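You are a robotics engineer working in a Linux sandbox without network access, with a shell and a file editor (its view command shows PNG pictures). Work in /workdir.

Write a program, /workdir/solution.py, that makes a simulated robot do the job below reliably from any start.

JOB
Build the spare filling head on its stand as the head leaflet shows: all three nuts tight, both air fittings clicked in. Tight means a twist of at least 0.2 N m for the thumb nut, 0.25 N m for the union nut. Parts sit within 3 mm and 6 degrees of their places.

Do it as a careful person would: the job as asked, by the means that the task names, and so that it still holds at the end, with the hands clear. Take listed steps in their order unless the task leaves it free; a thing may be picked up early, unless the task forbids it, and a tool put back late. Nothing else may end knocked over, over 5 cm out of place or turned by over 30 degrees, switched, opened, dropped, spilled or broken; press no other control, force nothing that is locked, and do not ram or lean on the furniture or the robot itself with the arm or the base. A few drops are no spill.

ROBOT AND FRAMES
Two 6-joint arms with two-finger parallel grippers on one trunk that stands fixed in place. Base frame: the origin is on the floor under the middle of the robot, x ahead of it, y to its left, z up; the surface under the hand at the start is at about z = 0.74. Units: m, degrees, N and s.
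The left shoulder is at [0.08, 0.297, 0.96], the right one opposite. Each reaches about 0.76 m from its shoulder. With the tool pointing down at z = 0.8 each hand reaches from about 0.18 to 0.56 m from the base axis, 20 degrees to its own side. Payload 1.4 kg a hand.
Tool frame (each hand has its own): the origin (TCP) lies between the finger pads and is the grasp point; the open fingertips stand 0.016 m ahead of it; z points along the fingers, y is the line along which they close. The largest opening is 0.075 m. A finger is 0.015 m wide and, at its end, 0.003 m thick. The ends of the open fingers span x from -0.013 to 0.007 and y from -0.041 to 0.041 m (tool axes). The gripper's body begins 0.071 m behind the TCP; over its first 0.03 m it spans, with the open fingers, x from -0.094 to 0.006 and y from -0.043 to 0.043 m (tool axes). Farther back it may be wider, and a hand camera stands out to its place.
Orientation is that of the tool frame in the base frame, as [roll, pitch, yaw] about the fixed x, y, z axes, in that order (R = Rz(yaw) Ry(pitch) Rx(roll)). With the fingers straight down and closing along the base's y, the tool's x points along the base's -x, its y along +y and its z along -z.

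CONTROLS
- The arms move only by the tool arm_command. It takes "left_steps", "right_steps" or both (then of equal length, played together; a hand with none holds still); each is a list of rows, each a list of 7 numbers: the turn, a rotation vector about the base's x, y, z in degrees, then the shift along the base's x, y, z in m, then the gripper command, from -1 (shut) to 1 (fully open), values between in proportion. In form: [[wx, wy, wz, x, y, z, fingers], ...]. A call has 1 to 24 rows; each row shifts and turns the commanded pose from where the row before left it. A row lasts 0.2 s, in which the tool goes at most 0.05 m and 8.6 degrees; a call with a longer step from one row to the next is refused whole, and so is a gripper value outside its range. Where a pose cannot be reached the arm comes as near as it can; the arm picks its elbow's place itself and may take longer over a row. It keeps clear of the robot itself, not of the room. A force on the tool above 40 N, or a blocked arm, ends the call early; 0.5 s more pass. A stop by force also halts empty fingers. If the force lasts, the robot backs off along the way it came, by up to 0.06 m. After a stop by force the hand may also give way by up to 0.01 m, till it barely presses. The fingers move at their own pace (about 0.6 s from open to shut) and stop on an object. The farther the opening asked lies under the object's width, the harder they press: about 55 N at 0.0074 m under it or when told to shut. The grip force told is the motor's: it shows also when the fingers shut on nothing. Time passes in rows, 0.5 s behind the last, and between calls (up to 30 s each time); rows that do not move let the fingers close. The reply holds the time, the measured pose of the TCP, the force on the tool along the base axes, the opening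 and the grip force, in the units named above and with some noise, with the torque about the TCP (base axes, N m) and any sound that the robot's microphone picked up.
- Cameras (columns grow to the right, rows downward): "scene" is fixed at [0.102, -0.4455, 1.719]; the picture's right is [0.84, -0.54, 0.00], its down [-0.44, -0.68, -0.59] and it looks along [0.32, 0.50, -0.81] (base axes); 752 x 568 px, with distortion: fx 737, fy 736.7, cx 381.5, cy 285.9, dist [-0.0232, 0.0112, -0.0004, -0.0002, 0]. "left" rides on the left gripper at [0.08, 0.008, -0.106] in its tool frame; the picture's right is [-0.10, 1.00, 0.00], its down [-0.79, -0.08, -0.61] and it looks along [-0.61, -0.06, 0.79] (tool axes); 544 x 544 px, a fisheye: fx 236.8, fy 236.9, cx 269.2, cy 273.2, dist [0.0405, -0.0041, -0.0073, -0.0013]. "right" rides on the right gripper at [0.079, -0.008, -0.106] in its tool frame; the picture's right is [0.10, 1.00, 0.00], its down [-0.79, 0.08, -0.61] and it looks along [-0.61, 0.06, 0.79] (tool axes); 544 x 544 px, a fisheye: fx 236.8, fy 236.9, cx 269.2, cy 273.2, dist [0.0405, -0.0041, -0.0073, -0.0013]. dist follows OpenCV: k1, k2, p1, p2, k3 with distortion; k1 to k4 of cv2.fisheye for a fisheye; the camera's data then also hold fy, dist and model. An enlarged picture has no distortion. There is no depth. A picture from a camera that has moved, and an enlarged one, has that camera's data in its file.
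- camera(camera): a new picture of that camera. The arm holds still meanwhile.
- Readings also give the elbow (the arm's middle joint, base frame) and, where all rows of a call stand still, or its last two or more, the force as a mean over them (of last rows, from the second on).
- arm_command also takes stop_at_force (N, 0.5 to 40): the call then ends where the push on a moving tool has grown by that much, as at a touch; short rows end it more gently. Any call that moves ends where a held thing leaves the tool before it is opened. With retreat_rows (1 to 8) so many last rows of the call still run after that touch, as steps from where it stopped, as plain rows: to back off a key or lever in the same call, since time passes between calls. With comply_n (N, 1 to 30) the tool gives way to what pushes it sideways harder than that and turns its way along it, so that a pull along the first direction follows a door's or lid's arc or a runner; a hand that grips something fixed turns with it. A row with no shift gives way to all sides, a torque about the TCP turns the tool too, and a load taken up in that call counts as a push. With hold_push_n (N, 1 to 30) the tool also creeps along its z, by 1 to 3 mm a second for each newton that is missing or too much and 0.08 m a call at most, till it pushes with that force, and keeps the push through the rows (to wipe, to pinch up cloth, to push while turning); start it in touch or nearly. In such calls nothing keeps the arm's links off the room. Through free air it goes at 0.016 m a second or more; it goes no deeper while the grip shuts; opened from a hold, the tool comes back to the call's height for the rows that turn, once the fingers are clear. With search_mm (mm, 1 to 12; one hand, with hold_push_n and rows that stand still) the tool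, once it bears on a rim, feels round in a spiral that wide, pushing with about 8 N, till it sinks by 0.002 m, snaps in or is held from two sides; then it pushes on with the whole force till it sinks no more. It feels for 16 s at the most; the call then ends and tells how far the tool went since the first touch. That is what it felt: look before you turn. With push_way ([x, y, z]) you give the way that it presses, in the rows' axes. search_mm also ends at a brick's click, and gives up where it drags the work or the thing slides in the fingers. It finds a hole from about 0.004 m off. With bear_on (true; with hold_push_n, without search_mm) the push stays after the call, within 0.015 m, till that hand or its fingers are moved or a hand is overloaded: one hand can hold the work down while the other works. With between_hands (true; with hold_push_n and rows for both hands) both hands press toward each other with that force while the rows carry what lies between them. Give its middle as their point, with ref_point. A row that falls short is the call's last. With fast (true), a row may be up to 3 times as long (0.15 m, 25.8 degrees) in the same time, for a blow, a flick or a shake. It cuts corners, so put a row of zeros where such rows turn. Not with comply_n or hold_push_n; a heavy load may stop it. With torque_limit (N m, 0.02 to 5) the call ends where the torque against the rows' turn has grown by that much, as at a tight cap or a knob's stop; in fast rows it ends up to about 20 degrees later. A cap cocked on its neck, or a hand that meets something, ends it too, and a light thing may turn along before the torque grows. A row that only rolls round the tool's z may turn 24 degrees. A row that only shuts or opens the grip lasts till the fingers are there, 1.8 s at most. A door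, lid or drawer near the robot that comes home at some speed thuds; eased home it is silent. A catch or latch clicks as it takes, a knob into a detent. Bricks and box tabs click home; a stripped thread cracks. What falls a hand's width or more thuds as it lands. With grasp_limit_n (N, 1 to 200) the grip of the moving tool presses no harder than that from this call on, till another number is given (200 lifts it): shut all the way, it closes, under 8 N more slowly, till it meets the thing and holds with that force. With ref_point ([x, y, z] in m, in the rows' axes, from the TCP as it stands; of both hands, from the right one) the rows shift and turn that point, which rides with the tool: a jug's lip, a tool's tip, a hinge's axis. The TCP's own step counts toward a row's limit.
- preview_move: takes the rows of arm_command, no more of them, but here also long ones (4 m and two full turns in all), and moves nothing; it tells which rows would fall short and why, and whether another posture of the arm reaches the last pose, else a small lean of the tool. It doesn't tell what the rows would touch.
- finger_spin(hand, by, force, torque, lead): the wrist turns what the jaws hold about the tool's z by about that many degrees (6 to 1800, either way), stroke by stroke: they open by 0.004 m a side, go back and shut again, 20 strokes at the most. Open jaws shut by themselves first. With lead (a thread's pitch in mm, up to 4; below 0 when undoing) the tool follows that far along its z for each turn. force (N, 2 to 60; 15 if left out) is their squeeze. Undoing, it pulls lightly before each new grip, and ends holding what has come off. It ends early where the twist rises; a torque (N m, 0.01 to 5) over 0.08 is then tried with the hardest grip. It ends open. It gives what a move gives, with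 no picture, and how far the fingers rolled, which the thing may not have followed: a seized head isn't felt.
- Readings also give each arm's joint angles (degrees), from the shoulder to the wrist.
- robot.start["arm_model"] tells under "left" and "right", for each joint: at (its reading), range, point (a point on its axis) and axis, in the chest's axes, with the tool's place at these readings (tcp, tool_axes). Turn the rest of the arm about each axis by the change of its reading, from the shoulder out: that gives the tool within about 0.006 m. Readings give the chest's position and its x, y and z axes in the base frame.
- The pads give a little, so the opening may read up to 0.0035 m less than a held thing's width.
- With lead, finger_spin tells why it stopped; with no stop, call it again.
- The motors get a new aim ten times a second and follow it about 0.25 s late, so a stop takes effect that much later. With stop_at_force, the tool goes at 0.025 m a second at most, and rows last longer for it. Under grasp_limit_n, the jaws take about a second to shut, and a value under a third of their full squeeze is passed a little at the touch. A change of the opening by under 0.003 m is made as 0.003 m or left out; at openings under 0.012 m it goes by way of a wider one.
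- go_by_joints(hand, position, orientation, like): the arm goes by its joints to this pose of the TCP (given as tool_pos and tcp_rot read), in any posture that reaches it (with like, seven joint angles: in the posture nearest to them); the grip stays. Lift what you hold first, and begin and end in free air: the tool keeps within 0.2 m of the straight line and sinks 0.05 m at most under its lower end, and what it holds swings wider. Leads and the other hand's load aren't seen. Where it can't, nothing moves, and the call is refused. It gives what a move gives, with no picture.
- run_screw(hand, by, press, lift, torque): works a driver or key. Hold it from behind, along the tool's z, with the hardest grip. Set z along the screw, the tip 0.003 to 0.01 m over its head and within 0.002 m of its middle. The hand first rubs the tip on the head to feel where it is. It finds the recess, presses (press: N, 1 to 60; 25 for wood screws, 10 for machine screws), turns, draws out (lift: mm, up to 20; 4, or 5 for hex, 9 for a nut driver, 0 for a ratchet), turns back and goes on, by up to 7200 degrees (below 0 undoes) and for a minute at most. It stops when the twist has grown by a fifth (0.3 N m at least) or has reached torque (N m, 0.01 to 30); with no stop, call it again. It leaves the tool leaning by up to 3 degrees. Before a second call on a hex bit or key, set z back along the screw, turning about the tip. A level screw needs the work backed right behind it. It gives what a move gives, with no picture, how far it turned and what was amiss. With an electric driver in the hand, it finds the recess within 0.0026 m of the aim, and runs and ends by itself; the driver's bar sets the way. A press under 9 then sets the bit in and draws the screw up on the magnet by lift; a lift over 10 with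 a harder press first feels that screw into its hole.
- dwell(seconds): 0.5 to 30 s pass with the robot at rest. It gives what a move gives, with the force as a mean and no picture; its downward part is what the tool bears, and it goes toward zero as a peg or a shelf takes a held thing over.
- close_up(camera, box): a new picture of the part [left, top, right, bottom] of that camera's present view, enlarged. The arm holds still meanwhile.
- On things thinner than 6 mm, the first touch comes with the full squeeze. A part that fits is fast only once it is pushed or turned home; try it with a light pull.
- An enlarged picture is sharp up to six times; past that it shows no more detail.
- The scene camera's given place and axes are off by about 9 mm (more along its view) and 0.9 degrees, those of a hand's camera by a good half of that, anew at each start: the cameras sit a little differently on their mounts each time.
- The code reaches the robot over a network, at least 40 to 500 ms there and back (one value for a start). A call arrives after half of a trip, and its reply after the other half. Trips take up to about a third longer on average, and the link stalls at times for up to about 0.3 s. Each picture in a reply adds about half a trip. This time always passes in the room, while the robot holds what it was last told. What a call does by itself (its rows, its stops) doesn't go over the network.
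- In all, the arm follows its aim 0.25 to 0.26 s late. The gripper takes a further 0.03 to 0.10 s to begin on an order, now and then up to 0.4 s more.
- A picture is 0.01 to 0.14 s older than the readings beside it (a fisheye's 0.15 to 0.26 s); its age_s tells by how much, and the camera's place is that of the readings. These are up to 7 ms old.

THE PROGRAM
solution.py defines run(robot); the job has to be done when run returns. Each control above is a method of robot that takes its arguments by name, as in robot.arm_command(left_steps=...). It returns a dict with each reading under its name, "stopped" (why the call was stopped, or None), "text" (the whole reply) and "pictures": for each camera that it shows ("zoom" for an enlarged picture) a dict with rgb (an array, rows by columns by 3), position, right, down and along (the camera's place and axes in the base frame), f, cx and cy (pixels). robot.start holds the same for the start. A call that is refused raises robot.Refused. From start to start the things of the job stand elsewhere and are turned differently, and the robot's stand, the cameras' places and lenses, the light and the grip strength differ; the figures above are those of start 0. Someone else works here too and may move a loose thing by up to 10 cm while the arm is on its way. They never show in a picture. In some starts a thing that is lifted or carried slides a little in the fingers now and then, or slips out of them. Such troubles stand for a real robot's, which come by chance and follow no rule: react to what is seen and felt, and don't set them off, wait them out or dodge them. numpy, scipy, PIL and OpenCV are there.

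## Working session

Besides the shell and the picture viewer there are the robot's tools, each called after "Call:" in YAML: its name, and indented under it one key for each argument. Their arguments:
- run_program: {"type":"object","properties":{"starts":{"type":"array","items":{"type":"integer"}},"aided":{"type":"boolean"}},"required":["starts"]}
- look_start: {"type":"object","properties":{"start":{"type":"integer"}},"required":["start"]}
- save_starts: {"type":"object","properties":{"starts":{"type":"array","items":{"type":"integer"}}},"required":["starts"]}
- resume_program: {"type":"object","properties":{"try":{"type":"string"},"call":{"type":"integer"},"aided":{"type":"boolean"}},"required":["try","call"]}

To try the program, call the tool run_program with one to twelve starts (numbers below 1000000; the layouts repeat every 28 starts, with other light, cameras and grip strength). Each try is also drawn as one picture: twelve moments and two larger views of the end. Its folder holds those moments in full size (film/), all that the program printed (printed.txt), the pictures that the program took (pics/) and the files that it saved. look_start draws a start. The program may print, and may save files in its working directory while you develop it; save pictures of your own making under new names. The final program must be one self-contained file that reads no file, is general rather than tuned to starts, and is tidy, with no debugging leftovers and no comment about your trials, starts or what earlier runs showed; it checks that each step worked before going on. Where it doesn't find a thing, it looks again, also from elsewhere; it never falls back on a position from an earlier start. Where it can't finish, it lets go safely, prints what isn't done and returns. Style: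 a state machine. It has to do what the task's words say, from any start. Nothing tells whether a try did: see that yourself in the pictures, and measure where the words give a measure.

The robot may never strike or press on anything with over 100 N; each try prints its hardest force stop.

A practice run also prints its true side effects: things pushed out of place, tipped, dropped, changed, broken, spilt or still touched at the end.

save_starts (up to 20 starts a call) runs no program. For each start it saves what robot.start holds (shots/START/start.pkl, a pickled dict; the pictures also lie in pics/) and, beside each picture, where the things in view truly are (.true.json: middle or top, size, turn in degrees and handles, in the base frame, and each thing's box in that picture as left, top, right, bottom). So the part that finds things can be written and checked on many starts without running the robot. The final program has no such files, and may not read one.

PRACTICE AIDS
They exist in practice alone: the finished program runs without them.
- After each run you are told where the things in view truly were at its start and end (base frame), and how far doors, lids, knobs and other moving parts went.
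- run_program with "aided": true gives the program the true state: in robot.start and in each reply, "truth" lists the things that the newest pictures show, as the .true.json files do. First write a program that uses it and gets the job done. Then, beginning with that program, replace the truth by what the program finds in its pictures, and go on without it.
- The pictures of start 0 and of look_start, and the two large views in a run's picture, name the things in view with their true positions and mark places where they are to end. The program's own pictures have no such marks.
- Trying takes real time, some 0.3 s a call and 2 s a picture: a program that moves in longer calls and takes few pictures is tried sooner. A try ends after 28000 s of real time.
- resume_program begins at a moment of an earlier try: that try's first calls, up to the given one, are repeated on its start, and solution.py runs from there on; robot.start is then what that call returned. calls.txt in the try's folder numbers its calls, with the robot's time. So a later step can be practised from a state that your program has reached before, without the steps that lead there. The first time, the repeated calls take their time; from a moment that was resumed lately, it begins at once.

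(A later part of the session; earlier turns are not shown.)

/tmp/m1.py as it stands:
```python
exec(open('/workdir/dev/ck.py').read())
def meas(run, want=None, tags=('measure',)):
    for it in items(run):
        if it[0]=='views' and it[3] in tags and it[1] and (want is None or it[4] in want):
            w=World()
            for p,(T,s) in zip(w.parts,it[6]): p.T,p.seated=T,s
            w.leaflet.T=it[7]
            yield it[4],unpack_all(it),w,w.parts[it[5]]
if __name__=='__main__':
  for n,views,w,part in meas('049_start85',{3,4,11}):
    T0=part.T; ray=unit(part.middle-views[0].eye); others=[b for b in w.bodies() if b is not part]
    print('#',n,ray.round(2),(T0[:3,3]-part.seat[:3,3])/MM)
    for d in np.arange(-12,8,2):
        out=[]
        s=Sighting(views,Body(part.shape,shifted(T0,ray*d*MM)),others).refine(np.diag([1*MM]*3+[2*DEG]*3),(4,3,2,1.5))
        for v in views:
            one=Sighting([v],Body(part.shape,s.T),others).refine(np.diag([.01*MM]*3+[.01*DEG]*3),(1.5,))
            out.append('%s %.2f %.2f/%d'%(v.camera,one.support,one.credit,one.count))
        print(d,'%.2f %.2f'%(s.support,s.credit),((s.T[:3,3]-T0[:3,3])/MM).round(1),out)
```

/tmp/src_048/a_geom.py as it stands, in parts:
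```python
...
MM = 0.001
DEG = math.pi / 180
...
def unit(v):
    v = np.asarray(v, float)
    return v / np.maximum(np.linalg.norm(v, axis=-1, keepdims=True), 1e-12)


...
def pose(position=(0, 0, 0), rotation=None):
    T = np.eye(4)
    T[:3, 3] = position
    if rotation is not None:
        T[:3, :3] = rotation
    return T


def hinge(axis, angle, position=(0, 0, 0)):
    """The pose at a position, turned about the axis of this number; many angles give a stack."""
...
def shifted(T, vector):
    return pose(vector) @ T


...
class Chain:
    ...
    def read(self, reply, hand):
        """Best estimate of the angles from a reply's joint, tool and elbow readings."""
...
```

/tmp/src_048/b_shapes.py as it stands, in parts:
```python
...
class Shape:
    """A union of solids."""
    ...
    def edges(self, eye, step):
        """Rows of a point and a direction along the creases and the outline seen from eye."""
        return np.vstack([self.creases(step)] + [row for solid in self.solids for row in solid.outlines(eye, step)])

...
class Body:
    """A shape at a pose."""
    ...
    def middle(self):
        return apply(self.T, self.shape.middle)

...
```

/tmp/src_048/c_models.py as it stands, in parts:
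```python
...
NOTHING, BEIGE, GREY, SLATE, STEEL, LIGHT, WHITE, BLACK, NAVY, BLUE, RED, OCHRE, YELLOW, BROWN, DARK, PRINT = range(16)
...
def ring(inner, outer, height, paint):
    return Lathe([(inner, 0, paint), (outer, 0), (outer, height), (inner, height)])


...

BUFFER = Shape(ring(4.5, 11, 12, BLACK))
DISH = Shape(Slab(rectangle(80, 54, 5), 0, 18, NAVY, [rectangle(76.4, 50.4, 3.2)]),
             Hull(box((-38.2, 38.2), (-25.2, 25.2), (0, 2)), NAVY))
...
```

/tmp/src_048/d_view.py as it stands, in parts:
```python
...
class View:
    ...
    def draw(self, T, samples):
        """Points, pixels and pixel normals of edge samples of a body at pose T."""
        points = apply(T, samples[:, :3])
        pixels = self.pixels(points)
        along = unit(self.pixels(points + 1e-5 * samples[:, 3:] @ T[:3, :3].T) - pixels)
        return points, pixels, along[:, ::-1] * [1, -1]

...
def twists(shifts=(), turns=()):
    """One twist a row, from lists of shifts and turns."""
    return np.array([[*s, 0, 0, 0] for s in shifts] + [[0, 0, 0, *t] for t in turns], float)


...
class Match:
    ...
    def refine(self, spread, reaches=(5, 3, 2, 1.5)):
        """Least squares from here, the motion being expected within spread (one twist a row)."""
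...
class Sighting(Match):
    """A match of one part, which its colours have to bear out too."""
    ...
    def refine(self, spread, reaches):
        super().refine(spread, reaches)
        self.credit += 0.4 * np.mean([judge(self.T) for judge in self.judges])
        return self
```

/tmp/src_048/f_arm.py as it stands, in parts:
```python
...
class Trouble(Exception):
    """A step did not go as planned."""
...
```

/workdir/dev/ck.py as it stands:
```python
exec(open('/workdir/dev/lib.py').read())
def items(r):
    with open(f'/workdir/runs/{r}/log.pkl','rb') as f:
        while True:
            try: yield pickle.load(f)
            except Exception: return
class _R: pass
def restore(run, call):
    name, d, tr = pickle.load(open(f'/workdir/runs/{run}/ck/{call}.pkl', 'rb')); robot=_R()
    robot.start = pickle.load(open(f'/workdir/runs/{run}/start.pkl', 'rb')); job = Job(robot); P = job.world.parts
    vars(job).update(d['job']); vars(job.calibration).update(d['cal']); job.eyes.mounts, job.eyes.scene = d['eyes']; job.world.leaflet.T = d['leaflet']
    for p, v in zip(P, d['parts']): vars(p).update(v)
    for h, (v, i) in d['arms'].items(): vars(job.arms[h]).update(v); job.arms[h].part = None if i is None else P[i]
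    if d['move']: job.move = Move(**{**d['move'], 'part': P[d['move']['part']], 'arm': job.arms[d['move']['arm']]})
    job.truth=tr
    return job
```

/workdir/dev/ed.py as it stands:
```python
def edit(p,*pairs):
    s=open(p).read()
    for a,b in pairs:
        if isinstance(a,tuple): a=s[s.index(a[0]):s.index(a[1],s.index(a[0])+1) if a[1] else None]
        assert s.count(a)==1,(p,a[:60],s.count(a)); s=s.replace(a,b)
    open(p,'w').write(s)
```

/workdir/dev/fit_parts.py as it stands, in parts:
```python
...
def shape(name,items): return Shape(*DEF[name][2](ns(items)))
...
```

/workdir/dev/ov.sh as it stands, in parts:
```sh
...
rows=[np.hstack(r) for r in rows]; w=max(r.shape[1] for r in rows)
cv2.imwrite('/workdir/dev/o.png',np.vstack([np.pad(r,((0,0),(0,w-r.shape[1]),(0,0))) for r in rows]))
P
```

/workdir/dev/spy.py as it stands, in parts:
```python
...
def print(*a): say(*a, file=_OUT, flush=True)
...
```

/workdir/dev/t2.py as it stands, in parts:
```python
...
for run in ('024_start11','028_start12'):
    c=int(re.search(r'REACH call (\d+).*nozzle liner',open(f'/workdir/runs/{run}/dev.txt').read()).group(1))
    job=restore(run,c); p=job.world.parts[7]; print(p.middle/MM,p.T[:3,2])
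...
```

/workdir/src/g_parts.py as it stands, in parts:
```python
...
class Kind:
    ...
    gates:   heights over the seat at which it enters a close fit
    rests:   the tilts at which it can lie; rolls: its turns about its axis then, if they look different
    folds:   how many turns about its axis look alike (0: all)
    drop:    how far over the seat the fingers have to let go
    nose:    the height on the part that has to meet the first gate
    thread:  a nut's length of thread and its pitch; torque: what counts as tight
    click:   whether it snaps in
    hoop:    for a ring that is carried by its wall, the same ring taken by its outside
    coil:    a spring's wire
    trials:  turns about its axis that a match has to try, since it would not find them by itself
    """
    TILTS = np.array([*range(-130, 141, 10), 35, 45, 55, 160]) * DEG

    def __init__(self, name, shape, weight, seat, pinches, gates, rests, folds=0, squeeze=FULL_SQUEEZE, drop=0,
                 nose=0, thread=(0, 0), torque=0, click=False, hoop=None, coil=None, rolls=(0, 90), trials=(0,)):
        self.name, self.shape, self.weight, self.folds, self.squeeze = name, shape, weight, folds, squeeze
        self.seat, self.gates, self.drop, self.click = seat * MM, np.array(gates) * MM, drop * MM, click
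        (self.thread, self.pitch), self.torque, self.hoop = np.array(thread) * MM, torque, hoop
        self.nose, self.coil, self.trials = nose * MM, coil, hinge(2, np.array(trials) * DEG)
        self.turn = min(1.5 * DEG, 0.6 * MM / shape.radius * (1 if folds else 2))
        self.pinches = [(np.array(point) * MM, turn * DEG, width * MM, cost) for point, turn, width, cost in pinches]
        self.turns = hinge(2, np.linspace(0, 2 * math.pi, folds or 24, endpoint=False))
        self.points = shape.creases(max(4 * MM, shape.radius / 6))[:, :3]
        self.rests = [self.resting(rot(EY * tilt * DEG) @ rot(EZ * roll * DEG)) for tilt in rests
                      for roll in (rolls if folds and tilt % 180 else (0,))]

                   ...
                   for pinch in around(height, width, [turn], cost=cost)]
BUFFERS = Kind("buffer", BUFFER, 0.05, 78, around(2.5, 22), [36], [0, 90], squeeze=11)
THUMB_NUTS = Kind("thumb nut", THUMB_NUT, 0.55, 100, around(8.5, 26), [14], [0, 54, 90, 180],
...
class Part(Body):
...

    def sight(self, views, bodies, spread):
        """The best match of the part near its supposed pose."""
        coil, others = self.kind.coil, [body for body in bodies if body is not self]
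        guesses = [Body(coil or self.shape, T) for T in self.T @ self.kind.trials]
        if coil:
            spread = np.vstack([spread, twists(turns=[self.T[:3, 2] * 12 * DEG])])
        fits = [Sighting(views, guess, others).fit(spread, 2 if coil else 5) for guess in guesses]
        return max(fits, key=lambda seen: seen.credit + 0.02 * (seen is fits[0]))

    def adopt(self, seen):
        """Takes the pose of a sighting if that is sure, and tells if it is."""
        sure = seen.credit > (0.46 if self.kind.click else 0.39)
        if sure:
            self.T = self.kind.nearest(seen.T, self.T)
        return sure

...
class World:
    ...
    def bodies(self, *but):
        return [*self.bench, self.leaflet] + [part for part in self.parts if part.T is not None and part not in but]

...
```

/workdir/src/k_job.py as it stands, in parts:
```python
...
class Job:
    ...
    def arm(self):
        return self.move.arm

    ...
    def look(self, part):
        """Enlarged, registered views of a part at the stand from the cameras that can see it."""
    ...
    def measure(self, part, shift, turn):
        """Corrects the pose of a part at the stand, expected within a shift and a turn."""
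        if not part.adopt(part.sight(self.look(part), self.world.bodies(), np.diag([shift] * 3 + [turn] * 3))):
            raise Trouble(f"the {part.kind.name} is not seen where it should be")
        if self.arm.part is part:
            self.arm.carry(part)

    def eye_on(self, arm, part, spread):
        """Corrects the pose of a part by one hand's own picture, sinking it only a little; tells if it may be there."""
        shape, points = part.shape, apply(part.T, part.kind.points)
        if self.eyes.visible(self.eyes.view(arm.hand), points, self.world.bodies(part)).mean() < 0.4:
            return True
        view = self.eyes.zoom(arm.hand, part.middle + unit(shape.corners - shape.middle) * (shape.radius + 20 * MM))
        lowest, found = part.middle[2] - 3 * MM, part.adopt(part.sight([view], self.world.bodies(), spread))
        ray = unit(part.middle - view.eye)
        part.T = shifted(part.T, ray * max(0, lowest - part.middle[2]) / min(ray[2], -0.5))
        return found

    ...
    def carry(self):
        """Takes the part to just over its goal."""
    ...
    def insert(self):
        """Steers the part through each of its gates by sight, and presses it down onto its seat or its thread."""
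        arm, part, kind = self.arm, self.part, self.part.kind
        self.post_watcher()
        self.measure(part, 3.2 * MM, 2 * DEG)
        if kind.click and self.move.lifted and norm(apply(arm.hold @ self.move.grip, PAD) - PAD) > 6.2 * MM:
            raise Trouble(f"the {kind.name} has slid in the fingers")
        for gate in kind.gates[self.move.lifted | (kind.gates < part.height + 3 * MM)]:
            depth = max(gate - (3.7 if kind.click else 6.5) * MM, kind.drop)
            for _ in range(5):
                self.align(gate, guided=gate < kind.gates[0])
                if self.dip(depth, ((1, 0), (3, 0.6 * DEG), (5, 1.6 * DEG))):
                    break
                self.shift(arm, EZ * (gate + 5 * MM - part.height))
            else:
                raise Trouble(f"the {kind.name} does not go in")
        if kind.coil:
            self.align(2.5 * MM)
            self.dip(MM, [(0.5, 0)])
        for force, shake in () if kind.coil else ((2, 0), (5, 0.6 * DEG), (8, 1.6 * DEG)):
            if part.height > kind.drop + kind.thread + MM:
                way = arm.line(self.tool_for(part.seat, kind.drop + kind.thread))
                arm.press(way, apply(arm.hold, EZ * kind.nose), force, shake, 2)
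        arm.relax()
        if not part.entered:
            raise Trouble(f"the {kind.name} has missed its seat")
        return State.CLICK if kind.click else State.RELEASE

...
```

```bash
cd /workdir; cat > /tmp/m3.py <<'E'
exec(open('/tmp/m1.py').read().split("if __name__")[0])
ims=[]
for run,n in (('049_start104',8),('047_start72',3),('049_start86',8)):
  for n,views,w,part in meas(run,{n}):
    v=views[0]; others=[b for b in w.bodies() if b is not part]
    ray=unit(part.middle-v.eye)
    e=v.edges(part,others,3); P=v.draw(part.T,e)[1]; lo=(P.min(0)-25).astype(int).clip(0); hi=(P.max(0)+25).astype(int)
    s=440/(hi-lo).max()
    im=(255*(v.rgb[lo[1]:hi[1],lo[0]:hi[0]]/255)**0.5).astype(np.uint8); im=cv2.resize(im,None,fx=s,fy=s,interpolation=cv2.INTER_CUBIC)
    for p in np.rint((P-lo+0.5)*s-0.5).astype(int): cv2.circle(im,tuple(map(int,p)),1,(0,255,0),-1)
    ims.append(np.pad(im,((0,442-im.shape[0]),(0,442-im.shape[1]),(0,0)))); break
cv2.imwrite('/workdir/dev/o.png',np.hstack(ims)[...,::-1])
E
python /tmp/m3.py; grep -n "^def ring" -A6 src/*.py; grep -n "^class Lathe" -A45 src/b_shapes.py; grep -n "measure #\|press\|CHECK\|INSERT" runs/048_start77/dev.txt | head -32 | cut -c1-230
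```

```text
src/c_models.py:16:def ring(inner, outer, height, paint):
src/c_models.py-17-    return Lathe([(inner, 0, paint), (outer, 0), (outer, height), (inner, height)])
src/c_models.py-18-
src/c_models.py-19-
src/c_models.py-20-def box(xs, ys, zs):
src/c_models.py-21-    return list(itertools.product(xs, ys, zs))
src/c_models.py-22-
35:class Lathe:
36-    """A turned solid. Rows are (radius, height[, paint from here on]) in mm, up the outside."""
37-
38-    def __init__(self, rows, at=(0, 0)):
39-        self.at = np.array([*at, 0]) * MM
40-        self.profile = np.array([row[:2] for row in rows], float) * MM
41-        self.paints = list(itertools.accumulate(rows, lambda paint, row: (row + (paint,))[2], initial=0))[1:]
42-        radius = self.profile[:, 0].max()
43-        self.low = self.at + [-radius, -radius, self.profile[:, 1].min()]
44-        self.high = self.at + [radius, radius, self.profile[:, 1].max()]
45-
46-    def faces(self):
47-        return zip(self.profile, np.roll(self.profile, -1, 0), self.paints)
48-
49-    def creases(self, step):
50-        return [circle_samples(self.at + EZ * z, r, step) for r, z in self.profile if r > 0]
51-
52-    def outlines(self, eye, step):
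53-        eye = eye - self.at
54-        found = []
55-        for (r0, z0), (r1, z1), _ in self.faces():
56-            if z1 - z0 > step / 2:
57-                cosine = (r0 + (r1 - r0) / (z1 - z0) * (eye[2] - z0)) / (norm(eye[:2]) + 1e-9)
58-                for side in (-1, 1) if abs(cosine) < 1 else ():
59-                    way = heading(bearing(eye) + side * math.acos(cosine))
60-                    found.append(line_samples(self.at + way * r0 + EZ * z0, self.at + way * r1 + EZ * z1, step))
61-        return found
62-
63-    def hits(self, eye, rays):
64-        ox, oy, oz = eye - self.at
65-        dx, dy, dz = rays.T
66-        flat, toward, off = dx * dx + dy * dy, ox * dx + oy * dy, ox * ox + oy * oy
67-        for (r0, z0), (r1, z1), paint in self.faces():
68-            if z0 == z1:
69-                t = (z0 - oz) / dz
70-                square = off + t * (2 * toward + t * flat)
71-                yield t, (square - r0 * r0) * (square - r1 * r1) <= 0, paint
72-            elif r0 + r1 > 0:
73-                slope = (r1 - r0) / (z1 - z0)
74-                r = r0 + slope * (oz - z0)
75-                a, b = flat - (slope * dz) ** 2 + 1e-12, toward - r * slope * dz
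76-                square = b * b - a * (off - r * r)
77-                t = (-b - np.sign(z1 - z0) * np.sqrt(np.abs(square))) / a
78-                z = oz + t * dz
79-                yield t, (square > 0) & ((z - z0) * (z - z1) <= 0), paint
80-
14:INSERT call 114 t 175.8 cpu 30
15:  measure #3 l 0.70/436 2.2mm 0.4°|r 0.40/433 4.9mm 1.7° sup 0.51 0.66/191 moved [-0.49  0.14 -4.96] [ 1.31 -0.46 -0.01] off [ 2.45  1.54 38.09] [ 1.07 -1.02  0.  ] 
17:  measure #4 l 0.65/417 1.4mm 0.4°|r 0.54/431 1.5mm 1.0° sup 0.67 0.86/172 moved [ 3.45 -0.66  3.53] [-1.06 -0.63 -0.01] off [ 3.13  0.26 45.11] [-0.7  -0.38  0.  ] 
19:  measure #5 l 0.65/438 0.9mm 0.2°|r 0.63/415 1.9mm 0.7° sup 0.62 0.81/178 moved [ 1.3   1.84 -0.08] [ 0.14 -0.52  0.  ] off [ 1.02  2.13 40.26] [ 0.05 -0.46 -0.  ] 
21:  measure #6 l 0.65/432 0.9mm 0.2°|r 0.61/432 1.7mm 0.6° sup 0.63 0.83/180 moved [ 0.42  0.22 -0.24] [-0.08 -0.07 -0.  ] off [-0.27  0.69 40.63] [-0.53 -0.04  0.  ] 
22:   press [1] [0.] F [-1.4, 1.0, 3.6] off [ 0.52 -0.58 32.42] [-1.14 -0.49  0.  ] 
23:   press [3] [0.6] F [-6.0, -4.7, 0.8] off [ 1.58 -1.19 18.75] [-1.84 -1.22 -0.  ] 
24:   press [2] [0.] F [7.0, 5.2, 1.7] off [-0.85 -0.67  0.57] [ 0.52 -0.17 -0.  ] 
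27:CHECK call 138 t 207.6 cpu 32
38:INSERT call 156 t 241.2 cpu 35
39:  measure #10 l 0.67/317 2.3mm 0.6°|r 0.35/548 3.7mm 1.1° sup 0.52 0.72/197 moved [ 4.63  2.42 -2.76] [ 0.21 -0.86  0.13] off [ 8.02 -1.18 43.11] [ 0.03 -0.97 -0.  ] 
41:  measure #11 l 0.62/345 1.6mm 0.8°|r 0.69/572 2.8mm 0.7° sup 0.59 0.77/190 moved [-1.31  1.93 -0.  ] [ 0.15 -0.06  0.  ] off [-0.59  2.52 40.02] [ 0.11  0.13 -0.  ] 
43:  measure #12 l 0.63/318 2.7mm 0.3°|r 0.69/544 3.1mm 0.7° sup 0.63 0.80/182 moved [-1.75 -1.02  0.84] [-0.1  -0.42  0.  ] off [-1.44 -0.24 40.61] [-0.41 -0.5   0.  ] 
45:  measure #13 l 0.68/299 1.2mm 0.6°|r 0.70/536 2.3mm 0.6° sup 0.64 0.83/173 moved [ 2.15  0.21 -1.02] [0.16 0.67 0.03] off [ 2.86  0.73 40.8 ] [0.92 0.78 0.  ] 
47:  measure #14 l 0.61/317 1.1mm 0.4°|r 0.68/549 1.7mm 0.5° sup 0.54 0.87/176 moved [-5.88 -2.86  1.4 ] [-1.05  0.98  0.01] off [-5.47 -2.31 41.38] [-1.06  1.27  0.  ] 
49:  measure #15 l 0.59/362 0.8mm 0.6°|r 0.66/559 1.4mm 0.5° sup 0.66 0.96/180 moved [0.41 0.07 0.47] [-0.12  0.38  0.  ] off [ 0.78  0.8  40.16] [0.35 0.14 0.  ] 
50:   press [1] [0.] F [-3.2, 4.1, 2.7] off [ 0.32 -0.31 33.72] [-0.1   0.69  0.  ] 
51:   press [3] [0.6] F [2.2, -2.6, 3.0] off [-3.14 -0.15 17.28] [-0.81  1.32 -0.  ] 
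52:   press [2] [0.] F [-0.3, 2.6, 9.3] off [ 2.08 -2.43 -0.82] [-0.35  0.14  0.  ] 
55:CHECK call 198 t 290.8 cpu 38
68:   press [1.5] [] F [0.1, 0.0, 6.8] off [  71.15 -111.41  -31.67] [ 0.44 -0.13  0.  ] 
80:INSERT call 236 t 359.7 cpu 48
81:  measure #22 l 0.61/698 2.0mm 0.2°|r 0.54/856 1.6mm 0.4°|s 0.79/698 2.0mm 0.2° sup 0.42 0.78/755 moved [0.33 2.04 2.1 ] [-0.03 -1.03  0.05] off [ 1.63  1.22 14.65] [-0.25 -1.89 -0.39] 
83:  measure #23 l 0.63/693 1.8mm 0.2°|r 0.55/724 1.4mm 0.2°|s 0.80/697 2.0mm 0.2° sup 0.44 0.80/773 moved [ 0.77  0.41 -0.07] [ 0.34  0.12 -0.2 ] off [0.47 1.7  8.31] [ 0.18  0.11 -0.12] 
85:  measure #24 l 0.63/695 1.6mm 0.2°|r 0.54/723 1.7mm 0.2°|s 0.79/696 2.0mm 0.2° sup 0.43 0.79/772 moved [0.61 0.45 0.19] [-0.05 -0.04 -0.03] off [0.25 1.77 8.61] [ 0.13  0.13 -0.06] 
87:  measure #25 l 0.63/694 1.4mm 0.2°|r 0.57/725 1.3mm 0.1°|s 0.79/693 2.0mm 0.2° sup 0.44 0.80/780 moved [-0.18 -0.23 -0.1 ] [1.07 0.2  0.28] off [-0.78  1.43  9.  ] [1.09 0.61 0.25] 
88:   press [1] [0.] F [-6.6, -2.4, 1.6] off [ 1.02 -1.41 -0.58] [0.32 0.24 0.37] 
91:CHECK call 263 t 390.0 cpu 54
102:INSERT call 281 t 423.6 cpu 59
103:  measure #29 l 0.60/875 0.8mm 0.1°|r 0.71/100 0.7mm 0.3°|s 0.75/419 0.6mm 0.0° sup 0.54 0.74/895 moved [-1.29 -1.55 -1.06] [ 0.19 -0.32  0.14] off [-1.14 -2.05 32.16] [-0.01 -0.74 -0.43] 
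105:  measure #30 l 0.61/856 0.8mm 0.1°|r 0.76/95 0.3mm 0.2°|s 0.76/424 0.5mm 0.1° sup 0.55 0.72/894 moved [1.39 1.17 0.1 ] [ 0.05  0.03 -0.16] off [ 0.56  1.73 30.47] [ 0.04  0.39 -0.08] 
107:  measure #31 l 0.62/855 0.5mm 0.1°|r 0.66/100 0.6mm 0.2°|s 0.75/425 0.5mm 0.1° sup 0.55 0.69/888 moved [ 0.09 -0.23 -0.09] [-0.08 -0.02  0.03] off [-0.62  0.4  30.05] [ 0.11 -0.12  0.  ] 
```

View /workdir/dev/o.png

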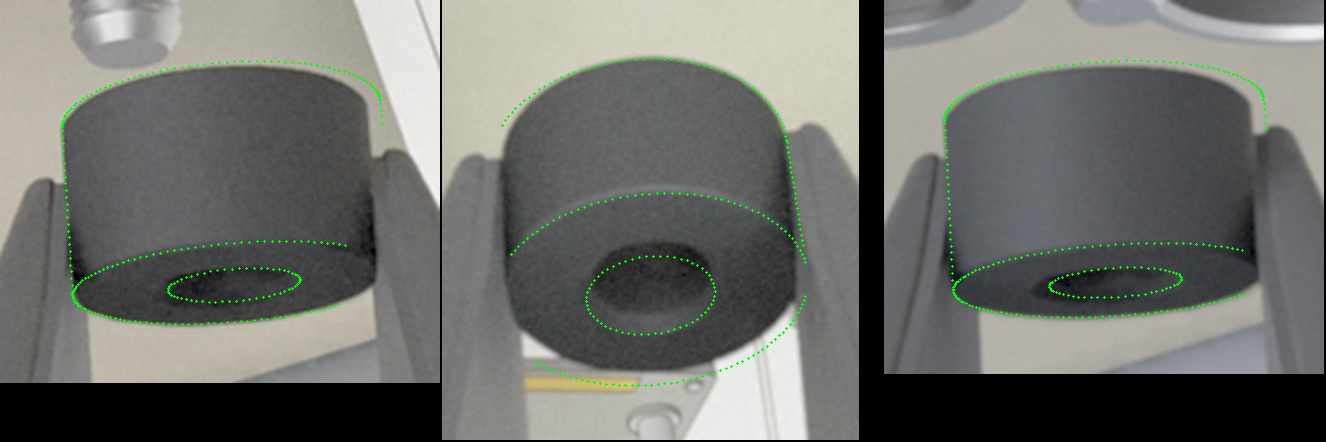

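```bash
cd /workdir; cat > /tmp/m4.py <<'E'
exec(open('/tmp/m1.py').read().split("if __name__")[0])
tag=sys.argv[1]
data=[]
for run in '049_start104 049_start86 049_start84 047_start72 047_start68 048_start80 048_start78 048_start76'.split():
  k=0
  for n,views,w,part in meas(run,None,(tag,)):
    if part.kind is not BUFFERS: break
    if len(views)>=2 and k<2 and n%2==(k%2) or tag=='check': data.append((views,part.T,[b for b in w.bodies() if b is not part])); k+=1
print(tag,len(data))
for R in (10.3,10.5,10.7,11):
  for H in (11,11.5,12):
    sh=Shape(ring(4.5,R,H,BLACK)); s=[]
    for views,T,others in data:
      m=Sighting(views,Body(sh,T),others).refine(np.diag([1.5*MM]*3+[2*DEG]*3),(12,8,5,3,2,1.5)); s.append((m.support,m.credit))
    print(R,H,np.mean(s,0).round(3),flush=True)
E
export OMP_NUM_THREADS=1 OPENBLAS_NUM_THREADS=1; python /tmp/m4.py measure > /tmp/pa.txt 2>&1 & python /tmp/m4.py check > /tmp/pb.txt 2>&1; wait; cat /tmp/pa.txt /tmp/pb.txt; grep -rh -A12 '"buffer"' shots/0/pics/*scene*.true.json | tr -d ' \n' | cut -c1-400
```

```text
measure 16
10.3 11 [0.51 0.77]
10.3 11.5 [0.61 0.86]
10.3 12 [0.66 0.92]
10.5 11 [0.52 0.77]
10.5 11.5 [0.63 0.89]
10.5 12 [0.64 0.9 ]
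10.7 11 [0.53 0.79]
10.7 11.5 [0.62 0.88]
10.7 12 [0.61 0.87]
11 11 [0.53 0.79]
11 11.5 [0.58 0.84]
11 12 [0.56 0.81]
check 16
10.3 11 [0.41 0.76]
10.3 11.5 [0.47 0.81]
10.3 12 [0.48 0.82]
10.5 11 [0.45 0.79]
10.5 11.5 [0.49 0.83]
10.5 12 [0.54 0.88]
10.7 11 [0.51 0.84]
10.7 11.5 [0.61 0.94]
10.7 12 [0.66 0.99]
11 11 [0.66 0.99]
11 11.5 [0.7  1.02]
11 12 [0.66 0.98]
{"time_s":0.0,"things":[{"name":"dripdish","centre":[0.557,-0.096,0.749],"size":[0.08,0.054,0.018],"yaw":171.0,"tilt":0,"foot_top_z":[0.74,0.758],"box":[479,342,543,394]},{"name":"buffer","centre":[0.402,0.273,0.746],"size":[0.022,0.022,0.012],"yaw":-84.0,"tilt":0,"foot_top_z":[0.74,0.752],"box":[290,243,304,257]},{"name":"buffer","centre":[0.493,0.273,0.746],"size":[0.022,0.022,0.012],"yaw":1.0,"
```

```bash
cd /workdir; python - <<'E'
exec(open('/workdir/dev/ed.py').read())
edit('src/c_models.py',("BUFFER = Shape(ring(4.5, 11, 12, BLACK))\n","BUFFER, SQUASHED_BUFFER = Shape(ring(4.5, 11, 12, BLACK)), Shape(ring(4.4, 10.4, 12, BLACK))\n"))
edit('src/g_parts.py',
("""    coil:    a spring's wire
""","""    coil:    a spring's wire; squashed: a soft part's shape between the fingers
"""),
("""                 nose=0, thread=(0, 0), torque=0, click=False, hoop=None, coil=None, rolls=(0, 90), trials=(0,)):
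""","""                 nose=0, thread=(0, 0), torque=0, click=False, hoop=None, coil=None, squashed=None, rolls=(0, 90),
                 trials=(0,)):
"""),
("""        self.nose, self.coil, self.trials = nose * MM, coil, hinge(2, np.array(trials) * DEG)
""","""        self.nose, self.coil, self.squashed, self.trials = nose * MM, coil, squashed, hinge(2, np.array(trials) * DEG)
"""),
("[36], [0, 90], squeeze=11)","[36], [0, 90], squeeze=11, squashed=SQUASHED_BUFFER)"),
("""    def sight(self, views, bodies, spread):
        \"\"\"The best match of the part near its supposed pose.\"\"\"
        coil, others = self.kind.coil, [body for body in bodies if body is not self]
        guesses = [Body(coil or self.shape, T) for T in self.T @ self.kind.trials]
""","""    def sight(self, views, bodies, spread, held=False):
        \"\"\"The best match of the part near its supposed pose.\"\"\"
        coil, others = self.kind.coil, [body for body in bodies if body is not self]
        guesses = [Body(coil or (held and self.kind.squashed) or self.shape, T) for T in self.T @ self.kind.trials]
"""))
edit('src/k_job.py',
("""        \"\"\"Corrects the pose of a part at the stand, expected within a shift and a turn.\"\"\"
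        if not part.adopt(part.sight(self.look(part), self.world.bodies(), np.diag([shift] * 3 + [turn] * 3))):
            raise Trouble(f"the {part.kind.name} is not seen where it should be")
        if self.arm.part is part:
            self.arm.carry(part)
""","""        \"\"\"Corrects the pose of the held part at the stand, expected within a shift and a turn.\"\"\"
        spread = np.diag([shift] * 3 + [turn] * 3)
        if not part.adopt(part.sight(self.look(part), self.world.bodies(), spread, held=True)):
            raise Trouble(f"the {part.kind.name} is not seen where it should be")
        self.arm.carry(part)
"""),
("""        lowest, found = part.middle[2] - 3 * MM, part.adopt(part.sight([view], self.world.bodies(), spread))
""","""        lowest = part.middle[2] - 3 * MM
        found = part.adopt(part.sight([view], self.world.bodies(), spread, held=arm.part is part))
"""))
E
grep -n "self.measure" src/k_job.py; dev/mk.sh dev/exp2.py; cat dev/lib.py | head -20
cat > /tmp/m5.py <<'E'
exec(open('/tmp/m1.py').read().split("if __name__")[0])
import re
for run in sys.argv[1:]:
  txt=open(f'/workdir/runs/{run}/dev.txt').read(); hand={}; h=None; cnt=0
  for l in txt.split('\n'):
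    m=re.match(r'REACH call (\d+) t \S+ cpu \d+ (.*?) (left|right) .*tilt (\d+)',l)
    if m: h=(m[3],m[2],m[4]); cnt=0
    m=re.match(r'  measure #(\d+)',l)
    if m:
        cnt+=1
        if cnt==2: hand[int(m[1])]=h
  for n,views,w,part in meas(run,set(hand)):
    own=[v for v in views if v.camera==hand[n][0]]; rest=[v for v in views if v.camera!=hand[n][0]]
    T0=part.T; others=[b for b in w.bodies() if b is not part]; out=[]; shape=part.kind.coil or part.kind.squashed or part.shape
    if own and rest:
      ray=unit(part.middle-own[0].eye)
      for vs in ([own[0]],rest):
        best=[]
        for d in np.arange(-6,6.1,2):
            sp=np.vstack([twists([ray*2*MM]),np.diag([0.3*MM]*3+[0.7*DEG]*3)])
            s=Sighting(vs,Body(shape,shifted(T0,ray*d*MM)),others)
            if s.samples: s.refine(sp,(4,3,2,1.5)); best.append((s.credit,s.support,s.count,((s.T@np.append(shape.middle,1))[:3]-part.middle)@ray/MM))
        out+=list(max(best)) if best else [np.nan]*4
      print(run,n,hand[n][1].replace(' ','_'),*np.round(out,2),flush=True)
E
dev/par.sh /tmp/m5.py 049_start84 049_start86 049_start88 049_start89 049_start90 049_start104 049_start110 049_start85 048_start77 048_start78 > /tmp/m5.txt; python - <<'E'
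import collections,numpy as np
d=collections.defaultdict(list)
for l in open('/tmp/m5.txt'):
    w=l.split()
    try: d[w[2]].append([float(x) for x in w[3:]])
    except Exception: print(l)
for k,v in d.items():
    v=np.array(v); print('%-18s'%k,len(v),'own',np.nanmean(v[:,:3],0).round(2),'rest',np.nanmean(v[:,4:7],0).round(2),'own-rest',np.sort(v[:,3]-v[:,7]).round(1))
E
```

```text
358:            self.measure(part, 1.3 * MM, 1 * DEG)
374:        self.measure(part, 3.2 * MM, 2 * DEG)
402:            self.measure(part, 2 * MM, 3 * DEG)
449:            self.measure(part, 1.5 * MM, 2 * DEG)
import sys,pickle,glob,json,time,os
sys.path[:0]=['/workdir/dev']
for _f in sorted(glob.glob('/workdir/src/*.py')): exec(compile(open(_f).read(),_f,'exec'))
from plot import panel,grid
np.set_printoptions(precision=2,suppress=True,linewidth=220)
def start(s): return pickle.load(open(f'/workdir/shots/{s}/start.pkl','rb'))
def truth(s):
    seen={}
    for c in ('scene','left','right'):
        for t in json.load(open(f'/workdir/shots/{s%28}/pics/000_{c}.true.json'))['things']: seen[(t['name'],tuple(t['centre']))]=t
    return list(seen.values())
def overlay(view,bodies,scale=1,crop=None,others=None,spacing=4,size=None):
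    im=view.rgb; o=np.zeros(2)
    if crop is not None:
        px=view.pixels(apply(crop.T,crop.shape.corners)); c=(px.min(0)+px.max(0))/2; r=int((px.max(0)-px.min(0)).max()/2*1.05+4)
        o=np.rint(c-r); im=cv2.warpAffine(im,np.float32([[1,0,-o[0]],[0,1,-o[1]]]),(2*r,2*r))
    if size: scale=size/im.shape[1]
    im=cv2.resize(im,None,fx=scale,fy=scale,interpolation=cv2.INTER_CUBIC)
    for k,b in enumerate(bodies):
        s=view.edges(b,bodies if others is None else others,spacing)
buffer             20 own [  1.08   0.74 150.9 ] rest [ 0.91  0.73 59.85] own-rest [-2.5 -1.  -0.8 -0.8 -0.4 -0.4  0.1  0.2  0.2  0.3  0.8  1.2  1.3  1.5
  1.7  2.2  2.3  2.3  2.5  4. ]
drip_dish          9 own [  0.96   0.61 175.78] rest [  0.83   0.47 390.78] own-rest [0.4 1.7 3.1 3.4 3.9 4.4 4.8 6.2 9.6]
carrier_plate      9 own [  0.8    0.58 235.44] rest [8.7000e-01 6.9000e-01 6.9267e+02] own-rest [-2.3 -1.5 -0.7 -0.6 -0.6 -0.3 -0.1  0.2  0.3]
thumb_nut          18 own [  1.15   0.82 150.83] rest [  0.96   0.73 107.06] own-rest [-1.5 -1.2 -1.  -1.  -0.8 -0.7 -0.6 -0.6 -0.6 -0.5 -0.5 -0.4 -0.3 -0.2
 -0.2  0.2  0.3  0.5]
valve_body         9 own [  0.72   0.51 314.67] rest [6.8000e-01 5.1000e-01 7.3033e+02] own-rest [-1.2  0.2  0.5  0.9  1.1  1.1  2.   2.7  3.8]
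nozzle_liner       9 own [  0.91   0.67 203.89] rest [  0.89   0.65 379.89] own-rest [-1.9 -0.7 -0.6 -0.3 -0.2  0.2  0.4  1.3  2.2]
valve_stem         9 own [  0.82   0.66 126.89] rest [  0.8    0.67 255.11] own-rest [-3.  -2.6 -2.5 -2.4 -1.8 -1.6  0.7  1.   2.6]
valve_gasket       9 own [  0.88   0.57 269.33] rest [  0.85   0.64 349.33] own-rest [-0.1  0.2  0.3  0.4  0.6  1.1  1.1  1.8  2.6]
valve_spring       12 own [5.5000e-01 4.4000e-01 5.2842e+02] rest [5.2000e-01 4.1000e-01 4.8258e+02] own-rest [-8.4 -4.2 -3.5 -2.3 -1.3 -1.  -0.9 -0.5 -0.4  0.9  3.4  8.8]
air_cylinder       9 own [  0.8    0.59 375.56] rest [  0.76   0.6  519.78] own-rest [-0.2  0.1  0.1  0.3  0.4  0.5  0.6  0.6  0.9]
union_nut          9 own [  0.87   0.68 381.89] rest [  0.78   0.58 461.44] own-rest [-3.2 -2.8 -2.7 -2.7 -2.6 -2.2 -1.6 -1.1 -0.4]
photo_eye          9 own [  0.87   0.68 193.78] rest [  0.78   0.66 156.78] own-rest [-1.4 -1.4 -1.3 -1.2 -1.2 -0.9 -0.6 -0.2  1.1]
cap_gripper        9 own [  0.64   0.5  372.89] rest [5.7000e-01 4.6000e-01 7.3844e+02] own-rest [-1.4 -0.5  0.4  0.5  0.5  0.9  1.1  1.4  2. ]
black_air_fitting  9 own [  0.89   0.67 161.33] rest [  0.68   0.56 101.89] own-rest [-2.5  0.1  0.1  0.3  0.6  0.6  0.7  1.1  1.6]
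blue_air_fitting   7 own [  0.82   0.7  169.86] rest [  0.64   0.54 113.86] own-rest [0.2 1.  1.2 1.4 3.  3.1 3.2]
```

```bash
cd /workdir; python - <<'E'
exec(open('/workdir/dev/ed.py').read())
edit('src/k_job.py',
("""        if not part.entered:
            raise Trouble(f"the {kind.name} has missed its seat")
""","""        hanging = not kind.coil and part.height > kind.drop + kind.thread + 6 * MM
        if hanging or not part.entered:
            raise Trouble(f"the {kind.name} has missed its seat")
"""))
E
dev/mk.sh dev/exp2.py; awk 'length>120 {print FILENAME": "FNR}' src/*.py; rm -rf /tmp/src_050; cp -r src /tmp/src_050; df -h /workdir | tail -1
```

```text
/dev/vda        252G   23G   59G  29% /
```

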